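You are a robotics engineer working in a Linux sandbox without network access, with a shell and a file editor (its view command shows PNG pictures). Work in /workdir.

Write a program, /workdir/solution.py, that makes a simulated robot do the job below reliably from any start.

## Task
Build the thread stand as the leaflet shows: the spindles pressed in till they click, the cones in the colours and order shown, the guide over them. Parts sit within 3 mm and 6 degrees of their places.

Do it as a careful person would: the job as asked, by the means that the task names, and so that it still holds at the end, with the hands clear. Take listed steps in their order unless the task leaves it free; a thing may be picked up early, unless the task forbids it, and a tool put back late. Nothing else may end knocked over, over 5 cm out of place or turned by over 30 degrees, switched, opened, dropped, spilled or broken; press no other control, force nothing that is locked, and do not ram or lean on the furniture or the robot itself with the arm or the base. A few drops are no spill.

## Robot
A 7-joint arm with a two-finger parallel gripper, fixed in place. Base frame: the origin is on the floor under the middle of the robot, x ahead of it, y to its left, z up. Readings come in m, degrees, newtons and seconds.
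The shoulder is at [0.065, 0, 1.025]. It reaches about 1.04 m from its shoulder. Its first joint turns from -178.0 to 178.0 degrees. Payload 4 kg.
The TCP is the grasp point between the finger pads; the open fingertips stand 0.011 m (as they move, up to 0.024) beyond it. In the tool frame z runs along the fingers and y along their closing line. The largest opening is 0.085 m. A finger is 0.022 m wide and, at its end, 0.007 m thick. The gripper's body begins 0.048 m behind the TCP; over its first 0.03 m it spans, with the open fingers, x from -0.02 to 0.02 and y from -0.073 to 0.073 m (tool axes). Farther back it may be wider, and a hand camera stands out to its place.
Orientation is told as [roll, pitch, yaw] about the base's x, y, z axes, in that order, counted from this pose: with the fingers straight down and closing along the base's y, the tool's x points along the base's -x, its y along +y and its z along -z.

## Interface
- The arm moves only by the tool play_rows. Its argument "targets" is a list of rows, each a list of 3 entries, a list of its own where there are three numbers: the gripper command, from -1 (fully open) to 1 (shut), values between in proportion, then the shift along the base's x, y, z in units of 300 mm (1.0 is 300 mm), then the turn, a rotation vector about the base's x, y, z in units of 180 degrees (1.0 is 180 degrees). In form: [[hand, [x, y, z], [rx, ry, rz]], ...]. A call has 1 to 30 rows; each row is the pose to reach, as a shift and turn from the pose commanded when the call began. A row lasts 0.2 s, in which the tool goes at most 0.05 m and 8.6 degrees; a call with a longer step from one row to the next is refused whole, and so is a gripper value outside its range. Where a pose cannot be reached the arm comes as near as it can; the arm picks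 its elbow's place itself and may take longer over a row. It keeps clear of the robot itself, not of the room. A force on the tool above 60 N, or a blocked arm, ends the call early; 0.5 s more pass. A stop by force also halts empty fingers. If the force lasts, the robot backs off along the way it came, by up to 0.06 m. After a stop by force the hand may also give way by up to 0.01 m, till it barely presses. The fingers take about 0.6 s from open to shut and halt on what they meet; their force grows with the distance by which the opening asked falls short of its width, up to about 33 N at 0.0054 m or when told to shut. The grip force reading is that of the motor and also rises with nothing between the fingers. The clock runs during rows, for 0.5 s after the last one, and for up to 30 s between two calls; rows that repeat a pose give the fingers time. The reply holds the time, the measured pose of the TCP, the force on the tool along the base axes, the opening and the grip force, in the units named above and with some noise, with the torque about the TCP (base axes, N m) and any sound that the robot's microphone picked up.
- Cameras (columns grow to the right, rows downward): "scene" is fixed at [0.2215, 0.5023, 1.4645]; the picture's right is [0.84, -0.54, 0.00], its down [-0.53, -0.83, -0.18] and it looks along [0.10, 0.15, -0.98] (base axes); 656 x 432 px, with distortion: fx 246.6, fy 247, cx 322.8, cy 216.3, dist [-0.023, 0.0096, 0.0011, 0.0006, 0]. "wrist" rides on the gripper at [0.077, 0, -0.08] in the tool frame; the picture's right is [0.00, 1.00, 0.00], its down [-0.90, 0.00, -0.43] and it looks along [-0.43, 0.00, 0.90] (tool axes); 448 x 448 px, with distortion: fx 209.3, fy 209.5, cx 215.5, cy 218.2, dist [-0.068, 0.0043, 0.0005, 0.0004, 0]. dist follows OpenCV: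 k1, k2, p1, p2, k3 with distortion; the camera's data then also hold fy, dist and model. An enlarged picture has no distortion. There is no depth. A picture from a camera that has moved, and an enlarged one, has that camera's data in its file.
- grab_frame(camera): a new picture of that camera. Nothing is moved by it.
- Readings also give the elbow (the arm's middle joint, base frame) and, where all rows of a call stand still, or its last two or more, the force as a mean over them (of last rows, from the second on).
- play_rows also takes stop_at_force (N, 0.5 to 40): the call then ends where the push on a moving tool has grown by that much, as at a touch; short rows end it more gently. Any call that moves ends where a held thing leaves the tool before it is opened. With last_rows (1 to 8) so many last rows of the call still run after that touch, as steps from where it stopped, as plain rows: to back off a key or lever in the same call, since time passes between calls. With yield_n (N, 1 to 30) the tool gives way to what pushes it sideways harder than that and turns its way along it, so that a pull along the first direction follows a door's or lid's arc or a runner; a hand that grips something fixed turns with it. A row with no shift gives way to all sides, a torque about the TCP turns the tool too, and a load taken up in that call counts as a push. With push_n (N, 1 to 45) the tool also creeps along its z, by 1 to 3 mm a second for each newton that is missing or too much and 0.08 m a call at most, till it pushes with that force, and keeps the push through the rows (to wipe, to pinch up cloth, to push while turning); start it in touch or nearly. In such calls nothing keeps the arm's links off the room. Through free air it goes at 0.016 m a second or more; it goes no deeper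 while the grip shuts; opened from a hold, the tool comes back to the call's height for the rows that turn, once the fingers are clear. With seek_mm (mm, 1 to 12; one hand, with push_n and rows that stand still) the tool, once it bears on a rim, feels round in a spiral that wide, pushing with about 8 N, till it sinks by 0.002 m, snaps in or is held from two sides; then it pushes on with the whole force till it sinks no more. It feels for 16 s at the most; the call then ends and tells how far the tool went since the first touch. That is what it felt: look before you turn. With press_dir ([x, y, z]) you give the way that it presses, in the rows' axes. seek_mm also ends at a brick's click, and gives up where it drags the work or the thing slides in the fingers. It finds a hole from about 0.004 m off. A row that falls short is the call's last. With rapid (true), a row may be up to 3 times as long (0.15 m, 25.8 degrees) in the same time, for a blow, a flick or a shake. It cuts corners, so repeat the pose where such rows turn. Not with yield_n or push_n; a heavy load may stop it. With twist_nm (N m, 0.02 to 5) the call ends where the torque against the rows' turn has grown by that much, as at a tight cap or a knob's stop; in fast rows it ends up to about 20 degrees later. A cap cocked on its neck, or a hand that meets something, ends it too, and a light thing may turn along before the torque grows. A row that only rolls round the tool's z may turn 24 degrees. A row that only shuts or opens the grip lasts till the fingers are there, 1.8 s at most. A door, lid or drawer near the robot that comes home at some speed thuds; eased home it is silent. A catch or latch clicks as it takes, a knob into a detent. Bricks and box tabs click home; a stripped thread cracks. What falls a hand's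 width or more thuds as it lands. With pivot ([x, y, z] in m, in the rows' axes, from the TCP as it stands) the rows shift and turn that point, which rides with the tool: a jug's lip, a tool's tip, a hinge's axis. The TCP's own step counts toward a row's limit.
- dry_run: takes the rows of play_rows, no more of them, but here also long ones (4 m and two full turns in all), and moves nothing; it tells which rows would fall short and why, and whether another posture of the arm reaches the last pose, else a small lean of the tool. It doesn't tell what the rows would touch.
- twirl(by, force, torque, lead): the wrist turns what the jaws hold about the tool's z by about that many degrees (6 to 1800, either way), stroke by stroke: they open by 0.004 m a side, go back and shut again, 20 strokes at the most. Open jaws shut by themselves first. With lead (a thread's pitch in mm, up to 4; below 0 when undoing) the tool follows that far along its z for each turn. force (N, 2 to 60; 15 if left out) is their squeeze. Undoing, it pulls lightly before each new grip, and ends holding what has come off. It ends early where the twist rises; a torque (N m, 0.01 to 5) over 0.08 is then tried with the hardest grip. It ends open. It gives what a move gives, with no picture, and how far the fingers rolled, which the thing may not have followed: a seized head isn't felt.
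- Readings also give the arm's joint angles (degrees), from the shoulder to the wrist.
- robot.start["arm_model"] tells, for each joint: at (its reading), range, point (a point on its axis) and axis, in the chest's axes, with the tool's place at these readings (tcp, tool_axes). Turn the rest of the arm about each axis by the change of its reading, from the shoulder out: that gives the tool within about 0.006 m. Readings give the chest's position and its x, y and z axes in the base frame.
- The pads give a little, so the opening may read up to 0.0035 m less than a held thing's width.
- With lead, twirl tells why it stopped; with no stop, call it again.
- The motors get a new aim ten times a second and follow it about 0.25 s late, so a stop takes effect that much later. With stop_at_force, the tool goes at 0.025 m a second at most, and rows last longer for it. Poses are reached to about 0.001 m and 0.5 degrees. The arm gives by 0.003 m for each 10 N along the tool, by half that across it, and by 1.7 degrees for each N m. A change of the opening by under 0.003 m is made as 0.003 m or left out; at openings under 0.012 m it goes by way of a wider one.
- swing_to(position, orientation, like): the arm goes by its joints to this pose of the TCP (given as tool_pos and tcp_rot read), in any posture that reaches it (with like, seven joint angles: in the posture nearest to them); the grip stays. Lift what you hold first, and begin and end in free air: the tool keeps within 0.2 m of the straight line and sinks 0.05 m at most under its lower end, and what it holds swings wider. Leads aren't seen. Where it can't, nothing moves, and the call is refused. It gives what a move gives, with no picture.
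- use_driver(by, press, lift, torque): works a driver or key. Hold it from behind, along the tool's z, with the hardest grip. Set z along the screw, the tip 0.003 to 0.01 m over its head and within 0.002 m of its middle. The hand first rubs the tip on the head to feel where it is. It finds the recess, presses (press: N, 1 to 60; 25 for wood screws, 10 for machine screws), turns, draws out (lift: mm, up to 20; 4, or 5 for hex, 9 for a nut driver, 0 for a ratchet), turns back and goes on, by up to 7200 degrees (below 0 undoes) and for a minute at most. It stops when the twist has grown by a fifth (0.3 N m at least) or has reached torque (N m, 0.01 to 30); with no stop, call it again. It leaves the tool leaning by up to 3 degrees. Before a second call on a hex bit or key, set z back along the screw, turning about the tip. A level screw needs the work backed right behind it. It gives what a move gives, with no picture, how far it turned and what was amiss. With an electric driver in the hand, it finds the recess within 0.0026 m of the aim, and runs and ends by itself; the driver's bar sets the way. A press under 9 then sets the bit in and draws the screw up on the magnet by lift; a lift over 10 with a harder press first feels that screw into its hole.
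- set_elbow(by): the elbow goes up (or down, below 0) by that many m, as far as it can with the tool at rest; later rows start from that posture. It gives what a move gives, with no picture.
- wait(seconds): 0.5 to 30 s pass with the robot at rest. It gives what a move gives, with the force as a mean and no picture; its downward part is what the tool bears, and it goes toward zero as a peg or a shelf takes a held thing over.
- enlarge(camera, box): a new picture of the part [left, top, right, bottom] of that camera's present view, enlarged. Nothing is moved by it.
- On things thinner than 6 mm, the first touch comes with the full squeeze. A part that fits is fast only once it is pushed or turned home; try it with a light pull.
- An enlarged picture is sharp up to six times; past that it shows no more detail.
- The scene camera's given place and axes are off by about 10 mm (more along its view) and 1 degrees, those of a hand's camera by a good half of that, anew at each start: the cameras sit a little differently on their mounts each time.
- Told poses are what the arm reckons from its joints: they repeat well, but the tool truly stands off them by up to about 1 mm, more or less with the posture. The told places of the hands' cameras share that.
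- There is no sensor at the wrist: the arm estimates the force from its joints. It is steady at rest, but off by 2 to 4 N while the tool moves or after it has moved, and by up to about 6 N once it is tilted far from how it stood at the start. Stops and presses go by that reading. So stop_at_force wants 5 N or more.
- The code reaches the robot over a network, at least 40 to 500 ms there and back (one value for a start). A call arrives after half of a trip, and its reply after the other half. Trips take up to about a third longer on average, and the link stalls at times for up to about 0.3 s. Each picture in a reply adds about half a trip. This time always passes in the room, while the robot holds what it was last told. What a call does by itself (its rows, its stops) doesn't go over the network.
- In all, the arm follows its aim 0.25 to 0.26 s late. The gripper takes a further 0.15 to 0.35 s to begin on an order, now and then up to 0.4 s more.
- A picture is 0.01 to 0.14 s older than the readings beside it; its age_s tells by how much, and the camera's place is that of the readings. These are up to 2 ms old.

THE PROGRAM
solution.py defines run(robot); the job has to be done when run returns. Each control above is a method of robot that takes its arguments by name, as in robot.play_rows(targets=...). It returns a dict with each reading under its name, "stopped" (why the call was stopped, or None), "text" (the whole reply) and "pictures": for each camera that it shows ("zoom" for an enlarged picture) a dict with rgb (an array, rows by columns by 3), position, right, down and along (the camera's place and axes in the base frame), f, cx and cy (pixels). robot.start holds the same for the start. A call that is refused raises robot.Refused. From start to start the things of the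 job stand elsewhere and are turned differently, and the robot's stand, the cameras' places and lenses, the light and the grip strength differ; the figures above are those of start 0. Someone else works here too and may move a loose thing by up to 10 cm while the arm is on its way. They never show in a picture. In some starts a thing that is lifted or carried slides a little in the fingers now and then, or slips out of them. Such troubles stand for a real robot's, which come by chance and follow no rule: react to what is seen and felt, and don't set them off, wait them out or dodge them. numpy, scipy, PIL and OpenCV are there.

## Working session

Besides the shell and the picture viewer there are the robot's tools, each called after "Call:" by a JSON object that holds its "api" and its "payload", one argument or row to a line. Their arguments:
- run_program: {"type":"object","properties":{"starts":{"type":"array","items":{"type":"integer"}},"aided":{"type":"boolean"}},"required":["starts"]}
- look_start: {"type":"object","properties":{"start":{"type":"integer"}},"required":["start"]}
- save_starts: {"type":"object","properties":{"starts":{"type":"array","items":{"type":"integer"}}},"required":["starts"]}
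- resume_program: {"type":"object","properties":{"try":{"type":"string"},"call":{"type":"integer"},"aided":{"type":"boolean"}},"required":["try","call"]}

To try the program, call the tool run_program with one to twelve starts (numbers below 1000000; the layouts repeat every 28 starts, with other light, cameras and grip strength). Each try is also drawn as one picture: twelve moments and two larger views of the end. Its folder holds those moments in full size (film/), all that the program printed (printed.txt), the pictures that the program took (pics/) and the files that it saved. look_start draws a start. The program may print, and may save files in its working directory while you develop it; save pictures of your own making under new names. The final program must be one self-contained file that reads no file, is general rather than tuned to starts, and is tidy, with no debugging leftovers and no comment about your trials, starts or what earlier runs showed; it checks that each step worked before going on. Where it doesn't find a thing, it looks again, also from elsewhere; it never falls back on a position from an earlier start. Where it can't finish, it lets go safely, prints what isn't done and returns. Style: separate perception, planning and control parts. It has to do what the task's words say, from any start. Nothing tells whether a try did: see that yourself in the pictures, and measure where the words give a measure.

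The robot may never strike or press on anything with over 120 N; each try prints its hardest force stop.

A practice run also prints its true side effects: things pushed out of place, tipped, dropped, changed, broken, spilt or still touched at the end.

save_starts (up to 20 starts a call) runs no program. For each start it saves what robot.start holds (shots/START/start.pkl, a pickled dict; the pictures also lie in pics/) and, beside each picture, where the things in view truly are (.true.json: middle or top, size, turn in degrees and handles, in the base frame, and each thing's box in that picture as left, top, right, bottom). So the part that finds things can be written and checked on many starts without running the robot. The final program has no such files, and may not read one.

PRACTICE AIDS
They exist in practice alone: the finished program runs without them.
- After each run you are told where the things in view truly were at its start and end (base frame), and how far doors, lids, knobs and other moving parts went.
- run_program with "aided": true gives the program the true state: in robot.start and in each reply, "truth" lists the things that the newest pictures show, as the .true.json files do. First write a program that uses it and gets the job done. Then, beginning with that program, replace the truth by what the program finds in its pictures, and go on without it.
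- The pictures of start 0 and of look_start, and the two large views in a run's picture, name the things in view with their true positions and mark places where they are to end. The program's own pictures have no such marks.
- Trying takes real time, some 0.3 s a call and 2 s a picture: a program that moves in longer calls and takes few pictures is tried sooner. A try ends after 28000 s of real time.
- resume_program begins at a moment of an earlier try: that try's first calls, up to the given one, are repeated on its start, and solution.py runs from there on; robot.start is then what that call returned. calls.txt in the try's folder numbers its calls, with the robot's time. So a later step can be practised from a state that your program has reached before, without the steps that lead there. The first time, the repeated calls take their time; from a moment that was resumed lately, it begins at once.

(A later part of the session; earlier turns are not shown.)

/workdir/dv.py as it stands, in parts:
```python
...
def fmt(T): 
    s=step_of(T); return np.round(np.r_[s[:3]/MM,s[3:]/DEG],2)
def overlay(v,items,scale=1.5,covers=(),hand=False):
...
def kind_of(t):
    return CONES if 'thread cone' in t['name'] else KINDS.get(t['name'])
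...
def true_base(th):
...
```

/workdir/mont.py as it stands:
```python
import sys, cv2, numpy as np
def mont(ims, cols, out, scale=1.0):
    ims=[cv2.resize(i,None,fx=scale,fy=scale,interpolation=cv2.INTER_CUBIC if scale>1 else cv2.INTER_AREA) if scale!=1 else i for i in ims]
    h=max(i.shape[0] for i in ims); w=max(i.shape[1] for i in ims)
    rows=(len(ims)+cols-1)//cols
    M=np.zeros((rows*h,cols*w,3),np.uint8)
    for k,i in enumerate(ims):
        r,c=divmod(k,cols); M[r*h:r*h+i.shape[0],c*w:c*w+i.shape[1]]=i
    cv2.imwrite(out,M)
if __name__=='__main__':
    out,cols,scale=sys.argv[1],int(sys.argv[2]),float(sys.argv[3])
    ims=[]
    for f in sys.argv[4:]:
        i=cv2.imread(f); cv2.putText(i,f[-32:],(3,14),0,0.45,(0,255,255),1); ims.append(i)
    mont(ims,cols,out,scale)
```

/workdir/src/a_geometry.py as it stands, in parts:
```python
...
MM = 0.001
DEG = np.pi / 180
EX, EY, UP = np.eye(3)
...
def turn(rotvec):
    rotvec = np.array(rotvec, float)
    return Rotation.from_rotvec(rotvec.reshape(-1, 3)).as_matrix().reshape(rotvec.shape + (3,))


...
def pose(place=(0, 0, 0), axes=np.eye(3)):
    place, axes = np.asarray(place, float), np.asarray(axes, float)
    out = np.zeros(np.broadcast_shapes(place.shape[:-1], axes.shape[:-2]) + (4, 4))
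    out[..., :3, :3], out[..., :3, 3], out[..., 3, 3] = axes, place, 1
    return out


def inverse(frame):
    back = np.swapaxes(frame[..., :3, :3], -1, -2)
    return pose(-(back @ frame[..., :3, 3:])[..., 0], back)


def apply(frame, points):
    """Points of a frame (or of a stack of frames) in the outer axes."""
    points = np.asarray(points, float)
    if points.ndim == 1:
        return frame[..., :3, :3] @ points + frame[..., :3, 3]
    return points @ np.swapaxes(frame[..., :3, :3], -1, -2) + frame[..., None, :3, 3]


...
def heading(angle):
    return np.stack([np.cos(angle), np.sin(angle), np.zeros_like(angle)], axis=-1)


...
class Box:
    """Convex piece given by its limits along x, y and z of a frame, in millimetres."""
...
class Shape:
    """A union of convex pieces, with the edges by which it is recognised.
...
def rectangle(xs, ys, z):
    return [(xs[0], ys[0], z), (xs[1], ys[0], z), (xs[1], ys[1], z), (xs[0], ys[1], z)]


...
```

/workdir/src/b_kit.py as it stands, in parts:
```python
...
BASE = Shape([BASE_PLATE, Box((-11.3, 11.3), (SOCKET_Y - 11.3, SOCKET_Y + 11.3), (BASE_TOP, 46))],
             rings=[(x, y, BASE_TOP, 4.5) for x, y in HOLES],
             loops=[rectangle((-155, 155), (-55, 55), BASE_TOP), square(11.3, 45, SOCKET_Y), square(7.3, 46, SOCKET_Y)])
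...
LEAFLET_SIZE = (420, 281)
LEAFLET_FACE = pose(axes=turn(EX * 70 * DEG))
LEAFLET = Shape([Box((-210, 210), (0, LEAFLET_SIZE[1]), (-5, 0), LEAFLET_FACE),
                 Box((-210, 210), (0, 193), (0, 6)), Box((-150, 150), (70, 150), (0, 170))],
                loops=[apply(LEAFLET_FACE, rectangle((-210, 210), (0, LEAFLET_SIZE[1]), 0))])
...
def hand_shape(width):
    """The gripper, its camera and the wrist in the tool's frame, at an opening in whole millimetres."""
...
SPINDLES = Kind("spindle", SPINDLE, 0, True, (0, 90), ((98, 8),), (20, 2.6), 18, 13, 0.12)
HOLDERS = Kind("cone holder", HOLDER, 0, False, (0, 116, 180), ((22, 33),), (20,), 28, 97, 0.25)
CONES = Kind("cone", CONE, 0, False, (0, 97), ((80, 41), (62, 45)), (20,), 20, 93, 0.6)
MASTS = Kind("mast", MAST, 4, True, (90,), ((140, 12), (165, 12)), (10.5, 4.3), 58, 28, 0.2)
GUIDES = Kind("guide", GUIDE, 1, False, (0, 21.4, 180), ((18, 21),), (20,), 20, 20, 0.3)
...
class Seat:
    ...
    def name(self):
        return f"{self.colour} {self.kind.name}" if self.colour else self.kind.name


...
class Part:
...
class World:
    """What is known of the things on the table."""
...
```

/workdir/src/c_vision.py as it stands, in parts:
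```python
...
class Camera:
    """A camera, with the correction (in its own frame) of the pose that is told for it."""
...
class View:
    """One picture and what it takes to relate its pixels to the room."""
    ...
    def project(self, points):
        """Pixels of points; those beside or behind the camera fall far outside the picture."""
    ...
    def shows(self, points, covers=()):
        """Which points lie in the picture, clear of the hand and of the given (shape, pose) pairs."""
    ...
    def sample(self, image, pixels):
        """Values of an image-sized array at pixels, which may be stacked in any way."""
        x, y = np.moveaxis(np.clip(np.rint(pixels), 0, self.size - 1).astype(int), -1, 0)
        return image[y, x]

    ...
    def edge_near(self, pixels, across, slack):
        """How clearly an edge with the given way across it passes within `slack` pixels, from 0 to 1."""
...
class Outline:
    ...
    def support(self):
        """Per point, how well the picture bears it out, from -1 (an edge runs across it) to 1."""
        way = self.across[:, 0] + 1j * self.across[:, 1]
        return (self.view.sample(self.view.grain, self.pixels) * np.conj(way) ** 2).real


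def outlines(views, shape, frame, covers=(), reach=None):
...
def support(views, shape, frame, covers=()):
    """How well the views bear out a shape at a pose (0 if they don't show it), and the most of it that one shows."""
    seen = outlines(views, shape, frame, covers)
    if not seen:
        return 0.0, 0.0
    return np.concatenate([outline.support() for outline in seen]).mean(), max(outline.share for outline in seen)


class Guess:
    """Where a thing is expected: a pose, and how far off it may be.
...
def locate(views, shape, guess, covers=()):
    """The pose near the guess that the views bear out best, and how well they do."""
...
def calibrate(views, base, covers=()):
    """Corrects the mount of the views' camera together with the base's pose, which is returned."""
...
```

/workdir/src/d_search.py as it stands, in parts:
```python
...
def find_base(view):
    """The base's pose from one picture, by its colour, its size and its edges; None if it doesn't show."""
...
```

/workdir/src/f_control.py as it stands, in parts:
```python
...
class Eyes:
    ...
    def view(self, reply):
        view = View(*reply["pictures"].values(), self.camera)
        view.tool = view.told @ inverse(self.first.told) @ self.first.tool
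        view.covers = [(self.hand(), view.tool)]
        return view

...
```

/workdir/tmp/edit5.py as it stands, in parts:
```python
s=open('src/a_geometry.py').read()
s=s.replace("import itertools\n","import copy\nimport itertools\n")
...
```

```bash
cd /workdir && cat >> dv.py <<'E'
def survey(path):
    """start, camera, raw views, zoom views, truths"""
    st,L=pickle.load(open(path,'rb')); cam=Camera()
    A=np.diag([-1.,1,-1]); tool=pose(st['tool_pos'],Rotation.from_euler('xyz',st['tcp_rot'],degrees=True).as_matrix()@A)
    first=View(st['pictures']['wrist'],cam,tool,hand_shape(85)); raws=[];zooms=[]; th={}; w=85
    for t in st.get('truth',[]): th[(t['name'],tuple(np.round(t['centre'],2)))]=t
    for n,kw,o,_ in L:
        if 'width' in o: w=round(o['width']*1e3)
        if n in('grab_frame','enlarge') and kw['camera']=='wrist':
            v=View(*o['pictures'].values(),cam); v.tool=v.told@inverse(first.told)@first.tool; v.covers=[(hand_shape(w),v.tool)]
            (raws if n=='grab_frame' else zooms).append(v)
            for t in o.get('truth',[]): th[(t['name'],tuple(np.round(t['centre'],2)))]=t
    return st,cam,first,raws,zooms,list(th.values())
import glob
SURVEYS=[f for f in sorted(glob.glob('/workdir/runs/01[23]_*/log.pkl')) if not f.endswith(('t5/log.pkl','t7/log.pkl'))]
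E
cat > tmp/t10.py <<'E'
from dv import *
out={}
for f in SURVEYS:
    st,cam,first,raws,zooms,th=survey(f); t0=time.time()
    base=find_base(View(st['pictures']['scene'],Camera()))
    b0,s0=locate(raws[:1],BASE,Guess(base,(20,20,20,1,1,2),base))
    b1=calibrate(raws[:2],b0); m1=fmt(cam.mount)
    b2=calibrate(raws,b1); tb=true_base(th)
    print(f[14:-8],len(th),'%.2f'%s0,'2v',fmt(inverse(tb)@b1)[[0,1,2,5]],m1,'| 5v',fmt(inverse(tb)@b2),fmt(cam.mount),np.round([support([v],BASE,b2)[0] for v in raws],2),'%.1fs'%(time.time()-t0))
    out[f]=(cam.mount,b2)
pickle.dump(out,open('tmp/cal.pkl','wb'))
st,cam,first,raws,zooms,th=survey(SURVEYS[0]); cam.mount,b=out[SURVEYS[0]]
lf=b@pose([.03,.088,-.01])
mont([overlay(v,[(BASE,b),(LEAFLET,lf)],1) for v in raws+zooms],4,'tmp/m1.png')
E
./py tmp/t10.py
```

```text
012_start0 17 0.84 2v [-5.95  2.91 -2.31 -0.13] [-1.69  0.48 -5.27 -0.02  0.39  0.16] | 5v [ 0.1   1.39  0.2  -0.01 -0.   -0.06] [ 1.5   2.77 -7.31 -0.2   0.62  0.11] [0.82 0.8  0.81 0.83 0.87] 1.3s
012_start18 17 0.84 2v [-3.23  1.48 -0.58  0.25] [-3.75  5.11  6.79  0.37 -0.06 -0.3 ] | 5v [ 0.91 -0.49  0.6  -0.01 -0.    0.06] [-2.42  6.11  5.67  0.05  0.09 -0.18] [0.85 0.79 0.81 0.84 0.86] 1.1s
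012_start22 18 0.80 2v [ 1.2   2.51 -1.51  0.06] [ 0.6   3.44  0.08  0.71 -0.04 -0.07] | 5v [ 0.97  0.14  0.18 -0.    0.01 -0.06] [-0.75  2.3  -1.99  0.76  0.08  0.01] [0.79 0.86 0.82 0.86 0.87] 1.3s
012_start6 17 0.82 2v [-2.82  1.6   1.05  0.35] [ 0.26 -2.95  2.39 -0.41 -0.28 -0.17] | 5v [-0.54  1.88 -0.45  0.01  0.    0.3 ] [ 0.15 -0.13  4.06 -0.13 -0.05 -0.06] [0.83 0.78 0.82 0.85 0.85] 1.2s
013_start1 17 0.84 2v [-1.7   0.94  2.76  0.14] [ 2.79 -0.13 -4.46  0.14  0.44  0.08] | 5v [ 0.27 -0.71  1.4  -0.01 -0.01  0.16] [ 2.23 -0.3  -3.56 -0.15  0.62  0.  ] [0.84 0.79 0.83 0.82 0.87] 1.4s
013_start10 17 0.83 2v [ 2.78  2.15  1.09 -0.09] [-0.25  1.98 -1.46  0.37 -0.28  0.16] | 5v [ 0.12  0.58  0.65 -0.01 -0.01 -0.09] [-1.08  0.1  -2.17  0.04 -0.52 -0.  ] [0.84 0.79 0.82 0.84 0.88] 1.2s
013_start11 17 0.83 2v [-1.04  1.17  1.82 -0.01] [ 3.91  0.82 -7.17  0.07  0.11  0.36] | 5v [-0.72 -0.38  0.66 -0.01  0.01 -0.05] [ 1.91  0.14 -6.95 -0.23  0.29  0.39] [0.83 0.8  0.81 0.84 0.88] 1.2s
013_start14 17 0.80 2v [0.42 0.08 1.1  0.27] [-2.78  5.4  12.18  0.45  0.02  0.41] | 5v [-0.06 -0.18  0.98 -0.01  0.01  0.11] [-3.33  4.55 11.94  0.34  0.    0.57] [0.8  0.8  0.84 0.84 0.9 ] 1.3s
013_start2 17 0.83 2v [ 2.1   0.74  1.1  -0.02] [-0.88  0.86  0.67  0.39  0.28 -0.44] | 5v [ 0.52 -0.54  0.49 -0.   -0.    0.08] [ 0.15  1.84  0.95  0.42 -0.07 -0.56] [0.85 0.8  0.83 0.85 0.84] 1.2s
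013_start27 17 0.81 2v [-2.03  1.77  3.45 -0.09] [-4.58 -2.65 10.18 -0.08  0.19  0.35] | 5v [ 1.26  0.5   0.37 -0.   -0.01 -0.05] [-1.58 -0.88 13.29 -0.16  0.11  0.21] [0.81 0.77 0.81 0.84 0.87] 1.2s
013_start3 17 0.83 2v [2.89 0.1  1.53 0.17] [ 0.41 -0.05  1.75  0.35  0.48  0.64] | 5v [ 0.39 -0.66 -0.31 -0.01 -0.01  0.03] [-2.14 -1.13  2.49  0.27  0.42  0.69] [0.82 0.79 0.81 0.84 0.86] 1.5s
013_start4 17 0.82 2v [-0.41  2.26  3.42 -0.17] [-2.93 -0.44  5.39  0.16 -0.16 -0.25] | 5v [ 0.97 -0.75  0.85 -0.01 -0.01 -0.1 ] [-0.51  1.09  7.36 -0.08 -0.45 -0.45] [0.82 0.8  0.82 0.83 0.87] 1.4s
013_start8 17 0.81 2v [-6.11  2.56  0.18  0.24] [ 0.21 -0.54 -1.83 -0.32  0.1  -0.61] | 5v [ 0.21  1.16  1.61 -0.01  0.01  0.09] [-1.58  0.86 -3.98 -0.67  0.88 -0.4 ] [0.81 0.78 0.79 0.76 0.86] 1.2s
013_start9 17 0.84 2v [-1.56  0.   -0.01  0.05] [-1.61  3.78  1.52  0.75  0.06  0.32] | 5v [-0.96 -0.67 -0.04 -0.01  0.   -0.01] [-1.11  3.68  1.57  0.64  0.06  0.34] [0.84 0.81 0.82 0.82 0.84] 1.3s
```

View /workdir/tmp/m1.png

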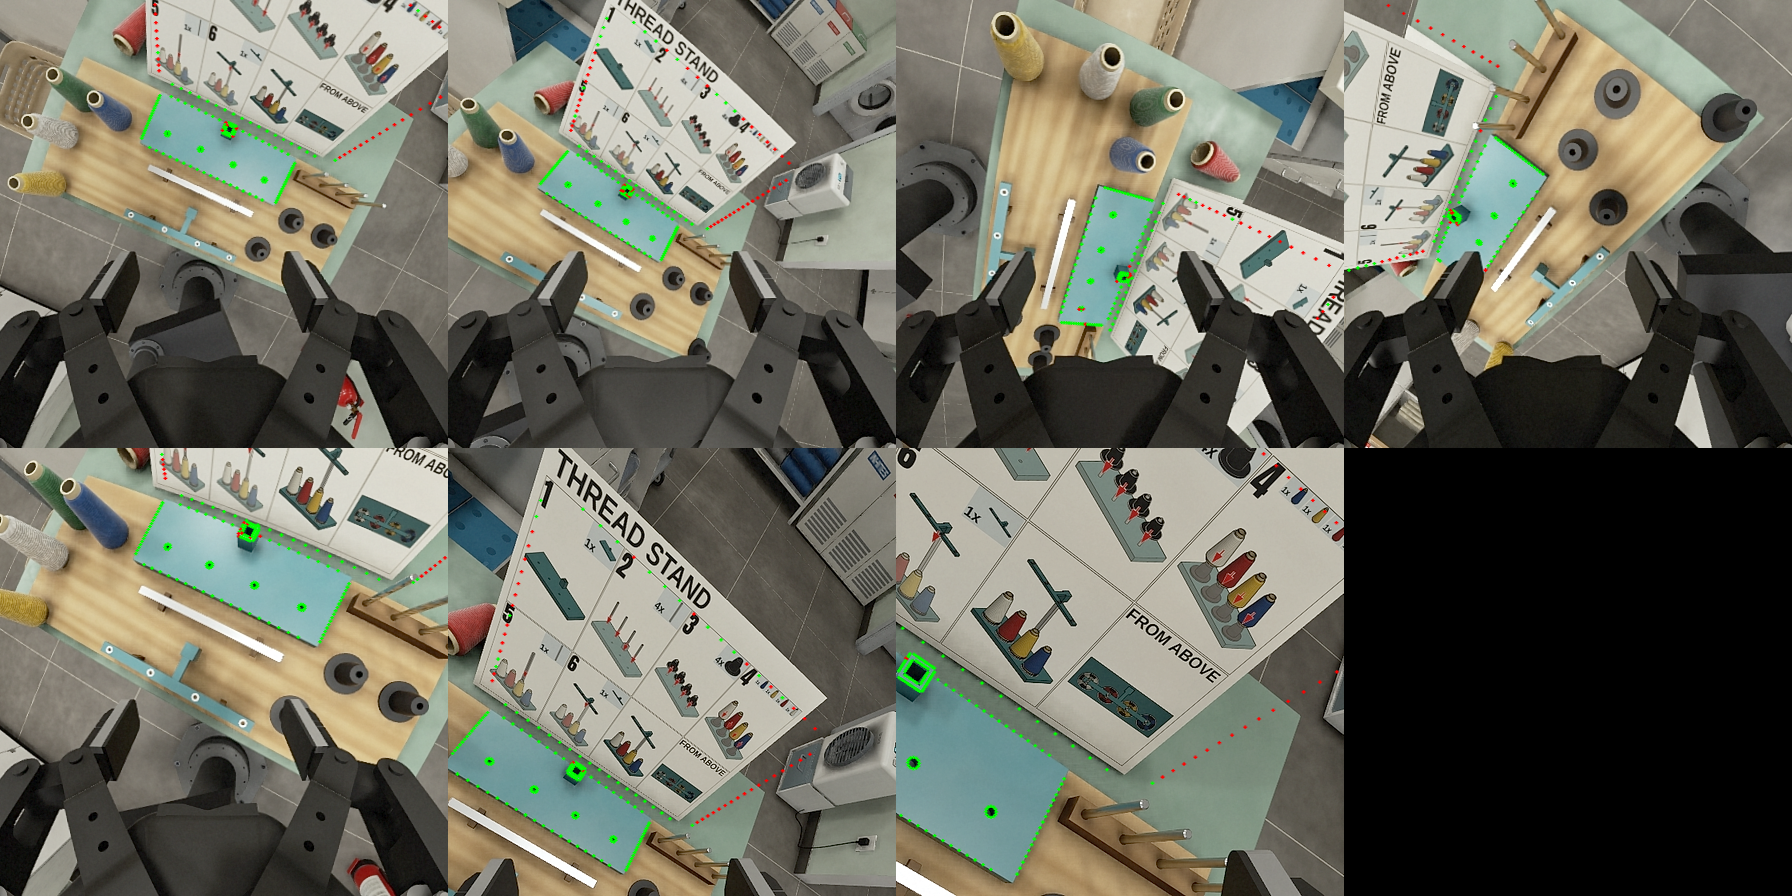

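```bash
cd /workdir && cat > tmp/t11.py <<'E'
from dv import *
from scipy.optimize import minimize
cal=pickle.load(open('tmp/cal.pkl','rb'))
def mk(p):
    x,y,z,w,h,tilt,yaw=p
    F=pose(axes=turn(EX*tilt*DEG))
    return Shape([Box((-w/2,w/2),(0,h),(-1,0),F)],loops=[apply(F,rectangle((-w/2,w/2),(0,h),0))]),pose(np.array([x,y,z])*MM,turn(UP*yaw*DEG))
for f in SURVEYS[:7]:
    st,cam,first,raws,zooms,th=survey(f); cam.mount,b=cal[f]
    lt=[t for t in th if 'leaflet' in t['name']][0]; c=apply(inverse(b),lt['centre'])/MM
    if f==SURVEYS[0]: print(lt)
    V=raws+zooms
    def cost(p,slack):
        sh,T=mk(p); s=[]
        for o in outlines(V,sh,b@T):
            s.append(o.view.edge_near(o.pixels,o.across,slack) if slack else o.support())
        return -np.concatenate(s).mean()
    rng=np.random.default_rng(0); p=np.array([c[0],92,-4,420,315,70,0.]); 
    for slack,sc in ((6,8),(3,4),(1,2),(0,1),(0,.5)):
        best=cost(p,slack)
        for i in range(150):
            q=p+rng.normal(size=7)*sc*np.array([1,1,.6,1,1.5,.25,.05])*(rng.random(7)<.5); cq=cost(q,slack)
            if cq<best: p,best=q,cq
    print(f[14:-8],c.round(),p.round(1),round(best,2))
E
./py tmp/t11.py
```

```text
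Traceback (most recent call last):
  File "/workdir/tmp/t11.py", line 10, in <module>
    lt=[t for t in th if 'leaflet' in t['name']][0]; c=apply(inverse(b),lt['centre'])/MM
       ~~~~~~~~~~~~~~~~~~~~~~~~~~~~~~~~~~~~~~~~~^^^
IndexError: list index out of range
```

```bash
cd /workdir && sed -i "s/    lt=\[t for t in th if 'leaflet' in t\['name'\]\]\[0\]; c=apply(inverse(b),lt\['centre'\])\/MM/    lt=[t for t in th+truths(int(f[28:-8])) if 'leaflet' in t['name']]; c=apply(inverse(b),lt[0]['centre'])\/MM if lt else np.array([10.,0,0])/" tmp/t11.py && sed -i 's/f\[28:-8\]/f.split("start")[1][:-8]/' tmp/t11.py && ./py tmp/t11.py
```

```text
[]
012_start0 [10.  0.  0.] [  7.4  90.   -8.7 422.  304.3  61.1   1.7] -0.97
012_start18 [10.  0.  0.] [ 17.5  79.3   0.4 450.6 299.2  64.5  -0. ] -0.63
012_start22 [ 62. 180. 123.] [ 62.3  81.3   1.7 408.8 296.8  60.6   0.3] -0.91
012_start6 [10.  0.  0.] [  0.9  82.4  -4.8 421.1 354.8  59.9   0.4] -0.9
013_start1 [10.  0.  0.] [ -1.6  83.9  -8.8 423.1 303.1  60.4  -0.4] -0.96
013_start10 [10.  0.  0.] [ 70.4  88.4  -6.3 420.5 302.4  60.5  -0.3] -0.97
013_start11 [10.  0.  0.] [ -0.4  82.1  -5.  419.9 299.5  60.4  -0.2] -0.96
```

```bash
cd /workdir && sed -i 's/^LEAFLET_SIZE = .*/LEAFLET_SIZE = (420, 299)/; s/turn(EX \* 70 \* DEG))/turn(EX * 60.3 * DEG))/' src/b_kit.py && cat > tmp/t12.py <<'E'
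from dv import *
cal=pickle.load(open('tmp/cal.pkl','rb')); ims=[]; out={}
for f in SURVEYS:
    st,cam,first,raws,zooms,th=survey(f); cam.mount,b=cal[f]; t0=time.time()
    G=b@pose([.03,.085,-.005])
    T,s=locate(raws,LEAFLET,Guess(G,(40,8,3,.3,.3,2),G)); out[f]=T
    print(f[14:-8],fmt(inverse(b)@T),round(s,2),round(time.time()-t0,1))
    u,v=np.meshgrid(np.arange(-210,210,1.),np.arange(299,0,-1.))
    P=apply(T@LEAFLET_FACE,np.stack([u,v,0*u],-1).reshape(-1,3)*MM).reshape(*u.shape,3)
    V=zooms[0]; ims.append(cv2.remap(V.rgb,V.project(P).astype(np.float32),None,cv2.INTER_CUBIC).clip(0,255).astype(np.uint8)[...,::-1])
pickle.dump(out,open('tmp/leaf.pkl','wb'))
mont(ims,4,'tmp/m1.png')
E
./py tmp/t12.py
```

```text
012_start0 [ 6.34 84.83 -8.09 -0.14  0.07  1.28] 0.84 0.8
012_start18 [39.9  82.   -4.45 -0.14 -0.06 -1.26] 0.94 0.6
012_start22 [63.08 83.09 -4.22 -0.13  0.07  0.42] 0.94 0.6
012_start6 [ 0.08 81.24 -3.4  -0.09  0.09 -0.  ] 0.93 0.6
013_start1 [ 0.21 81.83 -3.46 -0.24 -0.07 -0.02] 0.93 0.6
013_start10 [69.81 86.2  -2.18 -0.31  0.06 -0.47] 0.95 0.6
013_start11 [ 0.43 81.79 -3.84 -0.08 -0.03  0.04] 0.94 0.6
013_start14 [19.05 82.71 -3.68 -0.08 -0.19  0.9 ] 0.94 0.7
013_start2 [ 0.15 81.93 -4.11 -0.06 -0.06  0.02] 0.91 0.6
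013_start27 [ 5.34 85.46 -3.25 -0.17  0.2  -0.09] 0.92 0.6
013_start3 [ 0.2  82.02 -4.74 -0.08 -0.12  0.02] 0.95 0.6
013_start4 [ 4.92 83.52 -4.32  0.   -0.15  0.33] 0.81 0.6
013_start8 [ 3.84 87.26 -9.29 -0.02 -0.06 -0.23] 0.81 0.6
013_start9 [ 7.88 84.13 -4.14 -0.17 -0.15  1.41] 0.93 0.6
```

View /workdir/tmp/m1.png

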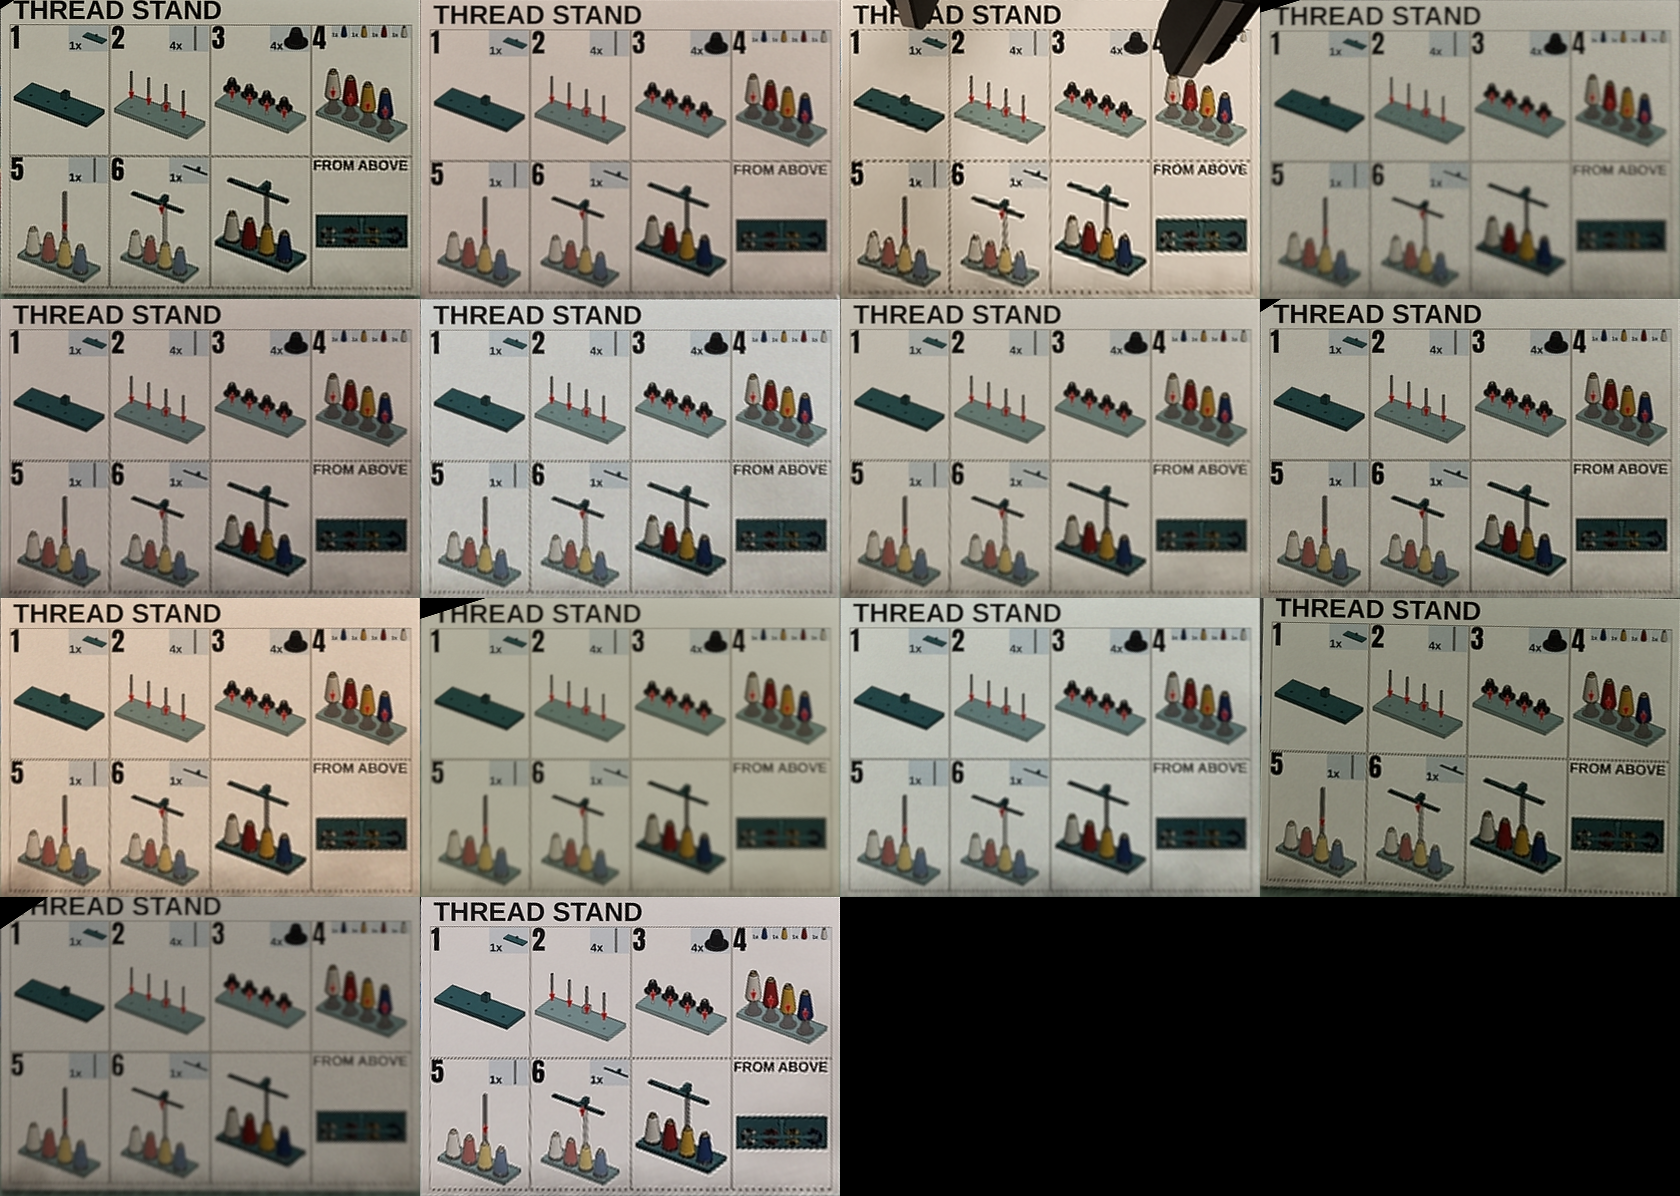

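```bash
cd /workdir && sed -i 's/turn(EX \* 60.3 \* DEG))/turn(EX * 60 * DEG))/' src/b_kit.py && cat >> dv.py <<'E'
def true_parts(th,views,base):
    """Parts from the truth, polished on the pictures"""
    parts=[]
    for t in th:
        k=kind_of(t)
        if k is None or any(p.kind is k and np.linalg.norm(p.middle-t['centre'])<.01 for p in parts): continue
        c=np.array(t['centre']); R=turn(UP*t['yaw']*DEG); cands=[]
        if t['tilt']<2: cands=[R]
        elif k is MASTS: cands=[R@turn(EX*90*DEG),R@turn(EY*90*DEG)]
        elif k is GUIDES: cands=[R@turn(EX*t['tilt']*DEG),R@turn(-EX*t['tilt']*DEG)]
        else: cands=[turn(heading(a*DEG)*t['tilt']*DEG) for a in np.arange(0,360,30.)]
        Ts=[pose(c-Q@k.shape.middle,Q) for Q in cands]
        Ts=sorted(Ts,key=lambda T:-support(views,k.shape,T)[0])[:2]
        sp=(1,1,1,.3,.3,.3) if t['tilt']<2 else (1.5,1.5,1.5,3,3,8 if t['tilt']>45 else 2)
        T,s=max([locate(views,k.shape,Guess(T,sp,c)) for T in Ts],key=lambda e:e[1])
        p=Part(k,T,t['name'].split()[0] if k is CONES else None); p.s=s; p.tilt=t['tilt']; parts.append(p)
    return parts
E
cat > tmp/t13.py <<'E'
from dv import *
cal=pickle.load(open('tmp/cal.pkl','rb')); out={}; leaf={}
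for f in SURVEYS:
    st,cam,first,raws,zooms,th=survey(f); cam.mount,b=cal[f]
    G=b@pose([.03,.083,-.004]); leaf[f]=locate(raws,LEAFLET,Guess(G,(40,4,.5,.1,.1,1.5),G))[0]
    P=true_parts(th,raws,b); out[f]=[(p.kind.name,p.pose,p.colour,p.tilt) for p in P]
    print(f[14:-8],fmt(inverse(b)@leaf[f])[[0,1,5]],len(P),' '.join('%s%s:%.2f'%((p.colour or p.kind.name[-6:])[:3],'*' if p.tilt>2 else '',p.s) for p in P))
pickle.dump(out,open('tmp/parts.pkl','wb')); pickle.dump(leaf,open('tmp/leaf.pkl','wb'))
E
./py tmp/t13.py
```

```text
012_start0 [ 5.78 87.19  1.07] 15 hol:0.86 whi:0.77 hol*:0.85 red*:0.60 hol:0.87 yel:0.84 hol:0.88 blu:0.91 mas*:0.90 gui:0.73 pin:0.49 pin:0.46 pin:0.46 pin:0.37 gre:0.77
012_start18 [39.91 81.84 -1.26] 15 hol:0.83 whi:0.59 hol:0.90 red:0.89 hol:0.86 yel:0.77 hol:0.87 blu:0.91 mas*:0.89 gui*:0.67 pin:0.50 pin:0.49 pin:0.40 pin:0.45 gre:0.77
012_start22 [63.09 82.98  0.42] 15 hol:0.87 whi:0.69 hol*:0.84 red:0.86 hol:0.84 yel:0.81 hol*:0.80 blu:0.90 mas*:0.85 gui:0.76 pin:0.44 pin:0.45 pin:0.46 pin:0.51 gre:0.66
012_start6 [ 0.08 81.14 -0.02] 15 hol:0.82 whi:0.55 hol*:0.89 red*:0.68 hol:0.82 yel:0.68 hol:0.85 blu:0.87 mas*:0.87 gui*:0.68 pin:0.40 pin:0.44 pin:0.38 pin:0.49 gre:0.61
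013_start1 [ 0.18 81.82 -0.02] 15 hol:0.86 whi:0.66 hol:0.91 red:0.86 hol:0.86 yel:0.77 hol*:0.79 blu:0.91 mas*:0.90 gui:0.71 pin:0.49 pin:0.50 pin:0.41 pin:0.46 gre:0.83
013_start10 [70.08 86.62 -0.52] 15 hol:0.82 whi:0.77 hol*:0.91 red*:0.86 hol:0.82 yel:0.74 hol:0.84 blu:0.88 mas*:0.87 gui:0.70 pin:0.49 pin:0.54 pin:0.43 pin:0.54 gre:0.87
013_start11 [ 0.41 81.64  0.04] 15 hol:0.84 whi:0.69 hol*:0.89 red:0.87 hol:0.85 yel:0.77 hol:0.91 blu:0.90 mas*:0.88 gui:0.70 pin:0.45 pin:0.44 pin:0.38 pin:0.49 gre:0.83
013_start14 [19.05 82.59  0.91] 15 hol:0.87 whi:0.54 hol*:0.89 red:0.91 hol:0.82 yel:0.83 hol:0.87 blu:0.89 mas*:0.90 gui*:0.74 pin:0.53 pin:0.42 pin:0.37 pin:0.50 gre:0.90
013_start2 [ 0.17 81.74  0.02] 15 hol:0.85 whi:0.76 hol:0.90 red:0.86 hol:0.84 yel:0.76 hol:0.88 blu:0.78 mas*:0.87 gui:0.73 pin:0.46 pin:0.48 pin:0.43 pin:0.48 gre:0.88
013_start27 [ 5.3  85.46 -0.14] 15 hol:0.80 whi:0.54 hol:0.86 red*:0.70 hol:0.83 yel:0.77 hol:0.83 blu:0.86 mas*:0.88 gui*:0.68 pin:0.44 pin:0.46 pin:0.39 pin:0.46 gre:0.79
013_start3 [-0.19 81.72 -0.03] 15 hol:0.83 whi:0.72 hol:0.88 red*:0.78 hol:0.84 yel:0.81 hol:0.84 blu:0.88 mas*:0.90 gui:0.73 pin:0.50 pin:0.54 pin:0.39 pin:0.50 gre:0.85
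013_start4 [11.24 84.16  0.93] 15 hol:0.85 whi:0.75 hol*:0.80 red:0.85 hol:0.84 yel:0.63 hol*:0.78 blu:0.91 mas*:0.87 gui:0.72 pin:0.49 pin:0.48 pin:0.47 pin:0.47 gre:0.86
013_start8 [ 2.83 83.7   0.34] 15 hol:0.83 whi:0.61 hol*:0.86 red:0.86 hol:0.86 yel:0.71 hol*:0.71 blu:0.91 mas*:0.89 gui:0.72 pin:0.43 pin:0.36 pin:0.43 pin:0.38 gre:0.79
013_start9 [ 8.   84.02  1.48] 15 hol:0.84 whi:0.71 hol:0.86 red*:0.74 hol:0.84 yel:0.78 hol*:0.72 blu:0.88 mas*:0.84 gui:0.69 pin:0.48 pin:0.47 pin:0.48 pin:0.46 gre:0.88
```

```bash
cd /workdir && cat >> dv.py <<'E'
BYNAME={k.name:k for k in (SPINDLES,HOLDERS,CONES,MASTS,GUIDES)}
def scene_of(f):
    st,cam,first,raws,zooms,th=survey(f); cam.mount,b=pickle.load(open('/workdir/tmp/cal.pkl','rb'))[f]
    P=[Part(BYNAME[k],T,c) for k,T,c,_ in pickle.load(open('/workdir/tmp/parts.pkl','rb'))[f]]
    w=World(b,b,pickle.load(open('/workdir/tmp/leaf.pkl','rb'))[f],P,surveyed=True)
    return st,w,first,raws,zooms
E
cat > tmp/t14.py <<'E'
from dv import *
import collections
rng=np.random.default_rng(0); D=collections.defaultdict(list); W=[]
for f in SURVEYS:
    st,w,first,raws,zooms=scene_of(f); wl=[]
    for v in raws:
        L=np.log(cv2.GaussianBlur(v.rgb,(0,0),.8)+6)
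        def grab(P,covers):
            P=P[v.shows(P,covers)]; return v.sample(L,v.project(P))
        flat=lambda xs,ys,z,T=w.base: apply(T,np.c_[rng.uniform(*xs,300),rng.uniform(*ys,300),np.full(300,z)]*MM)
        things=w.things()
        wood=grab(flat((-335,335),(-213,-60),1),things); ref=np.median(wood,0); wl.append(ref)
        D['wood'].append(wood-ref); D['base'].append(grab(flat((-150,150),(-50,25),19),things)-ref)
        D['table'].append(grab(flat((-330,330),(70,150),-9),things)-ref)
        D['paper'].append(grab(flat((90,200),(272,296),1,w.leaflet@LEAFLET_FACE),[])-ref)
        D['rack'].append(grab(flat((176,324),(17,37),23),things)-ref)
        for p in w.parts:
            B=p.kind.shape.balls; B=B[B[:,3]>(.01 if p.kind is CONES else 0.001)]
            if p.kind is HOLDERS: B=np.c_[np.vstack([heading(np.arange(8.))*.022+UP*.003,heading(np.arange(8.))*.008+UP*.03]),np.zeros(16)]
            if p.kind is SPINDLES: B=B[4:]
            D[p.colour or p.kind.name].append(grab(apply(p.pose,B[:,:3]),w.things(p))-ref)
    wl=np.array(wl); print(f[14:-8],np.round(wl.mean(1),2),np.round(wl[:,0]-wl[:,1],2),np.round(wl[:,2]-wl[:,1],2))
im=np.full((900,1800,3),255,np.uint8)
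cols=dict(wood=(80,160,220),base=(200,170,60),table=(140,200,140),paper=(190,190,190),rack=(20,60,110),white=(255,0,255),red=(0,0,255),yellow=(0,220,255),green=(0,130,0),blue=(255,0,0),mast=(150,150,255),guide=(120,100,0),spindle=(120,120,120)); cols['cone holder']=(0,0,0)
for k,a in D.items():
    a=np.vstack(a); F=np.c_[a[:,0]-a[:,1],a[:,2]-a[:,1],a.mean(1)]
    print('%-12s'%k,len(a),*[np.round(np.percentile(F[:,i],[5,25,50,75,95]),2) for i in range(3)])
    for x in F[rng.permutation(len(F))[:700]]:
        cv2.circle(im,(int(450+x[0]*350),int(650-x[1]*350)),2,cols[k],-1); cv2.circle(im,(int(1200+x[1]*350),int(250-x[2]*300)),2,cols[k],-1)
cv2.imwrite('tmp/m1.png',im)
E
./py tmp/t14.py
```

```text
012_start0 [4.85 4.93 4.91 4.97 4.96] [0.2  0.18 0.2  0.19 0.18] [-0.43 -0.42 -0.43 -0.41 -0.43]
012_start18 [4.99 4.98 4.93 4.85 4.98] [0.25 0.23 0.25 0.25 0.25] [-0.39 -0.39 -0.39 -0.39 -0.39]
012_start22 [5.03 5.   4.96 4.98 5.07] [0.22 0.22 0.24 0.23 0.21] [-0.44 -0.44 -0.44 -0.43 -0.43]
012_start6 [4.85 4.93 4.99 4.91 4.92] [0.18 0.18 0.17 0.17 0.18] [-0.39 -0.38 -0.37 -0.4  -0.4 ]
013_start1 [4.94 4.87 4.91 4.88 4.95] [0.24 0.23 0.24 0.25 0.23] [-0.37 -0.38 -0.39 -0.38 -0.38]
013_start10 [4.98 5.08 5.04 4.94 5.01] [0.16 0.15 0.14 0.18 0.16] [-0.36 -0.34 -0.33 -0.36 -0.37]
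013_start11 [5.   5.05 4.96 5.06 5.04] [0.2  0.17 0.19 0.19 0.18] [-0.4  -0.38 -0.39 -0.39 -0.39]
013_start14 [4.8  4.89 4.9  4.82 4.86] [0.21 0.19 0.2  0.2  0.19] [-0.41 -0.41 -0.41 -0.41 -0.44]
013_start2 [5.01 5.08 4.98 4.9  5.03] [0.27 0.24 0.26 0.27 0.25] [-0.46 -0.45 -0.45 -0.45 -0.45]
013_start27 [4.86 4.96 4.99 4.93 4.92] [0.16 0.14 0.15 0.17 0.15] [-0.4  -0.4  -0.42 -0.42 -0.44]
013_start3 [4.91 5.04 4.99 4.96 4.76] [0.18 0.17 0.17 0.17 0.18] [-0.37 -0.39 -0.38 -0.39 -0.4 ]
013_start4 [4.6  4.77 4.83 4.71 4.73] [0.21 0.19 0.18 0.2  0.18] [-0.45 -0.45 -0.45 -0.44 -0.45]
013_start8 [4.9  4.91 4.78 4.86 4.91] [0.23 0.18 0.21 0.21 0.19] [-0.38 -0.39 -0.38 -0.41 -0.41]
013_start9 [5.15 5.24 5.15 5.09 5.18] [0.16 0.15 0.15 0.17 0.14] [-0.26 -0.26 -0.28 -0.3  -0.26]
wood         13646 [-0.06 -0.03 -0.    0.03  0.08] [-0.07 -0.03  0.    0.03  0.09] [-0.43 -0.15  0.    0.09  0.19]
base         20638 [-0.63 -0.58 -0.54 -0.48 -0.37] [0.33 0.41 0.43 0.44 0.45] [-0.09  0.02  0.07  0.12  0.22]
table        7143 [-0.39 -0.35 -0.32 -0.29 -0.24] [0.22 0.26 0.28 0.29 0.32] [-0.5  -0.26 -0.03  0.09  0.19]
paper        4083 [-0.21 -0.18 -0.17 -0.16 -0.12] [0.25 0.34 0.35 0.37 0.39] [0.28 0.34 0.38 0.41 0.44]
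rack         12957 [0.05 0.08 0.1  0.11 0.14] [-0.1  -0.05 -0.03 -0.    0.03] [-0.64 -0.46 -0.36 -0.27 -0.16]
cone holder  2967 [-0.21 -0.18 -0.15 -0.12 -0.05] [0.25 0.33 0.36 0.38 0.41] [-1.85 -1.3  -0.95 -0.75 -0.53]
white        166 [-0.19 -0.16 -0.15 -0.12 -0.08] [0.11 0.28 0.3  0.32 0.35] [-0.24  0.02  0.11  0.19  0.3 ]
red          229 [0.42 0.7  0.85 1.13 1.31] [0.12 0.21 0.26 0.29 0.32] [-1.38 -1.15 -0.89 -0.68 -0.28]
yellow       224 [-0.13 -0.01  0.03  0.05  0.08] [-0.84 -0.74 -0.51 -0.36  0.19] [-1.95 -0.45 -0.33 -0.2   0.04]
blue         247 [-0.76 -0.63 -0.44 -0.23 -0.1 ] [0.17 0.46 0.76 0.91 0.96] [-2.11 -1.09 -0.82 -0.68  0.1 ]
mast         3023 [-0.25 -0.22 -0.19 -0.18 -0.15] [0.29 0.38 0.39 0.41 0.45] [0.32 0.45 0.52 0.6  0.7 ]
guide        4522 [-0.65 -0.58 -0.52 -0.43 -0.26] [0.32 0.39 0.41 0.43 0.45] [-0.29 -0.07  0.04  0.13  0.35]
spindle      4617 [-0.2  -0.08  0.04  0.1   0.19] [-0.3  -0.13 -0.05  0.11  0.27] [-1.07 -0.7  -0.52 -0.41 -0.22]
green        230 [-0.78 -0.66 -0.6  -0.53 -0.11] [-0.15 -0.09 -0.03  0.01  0.17] [-1.18 -0.97 -0.85 -0.71 -0.11]
```

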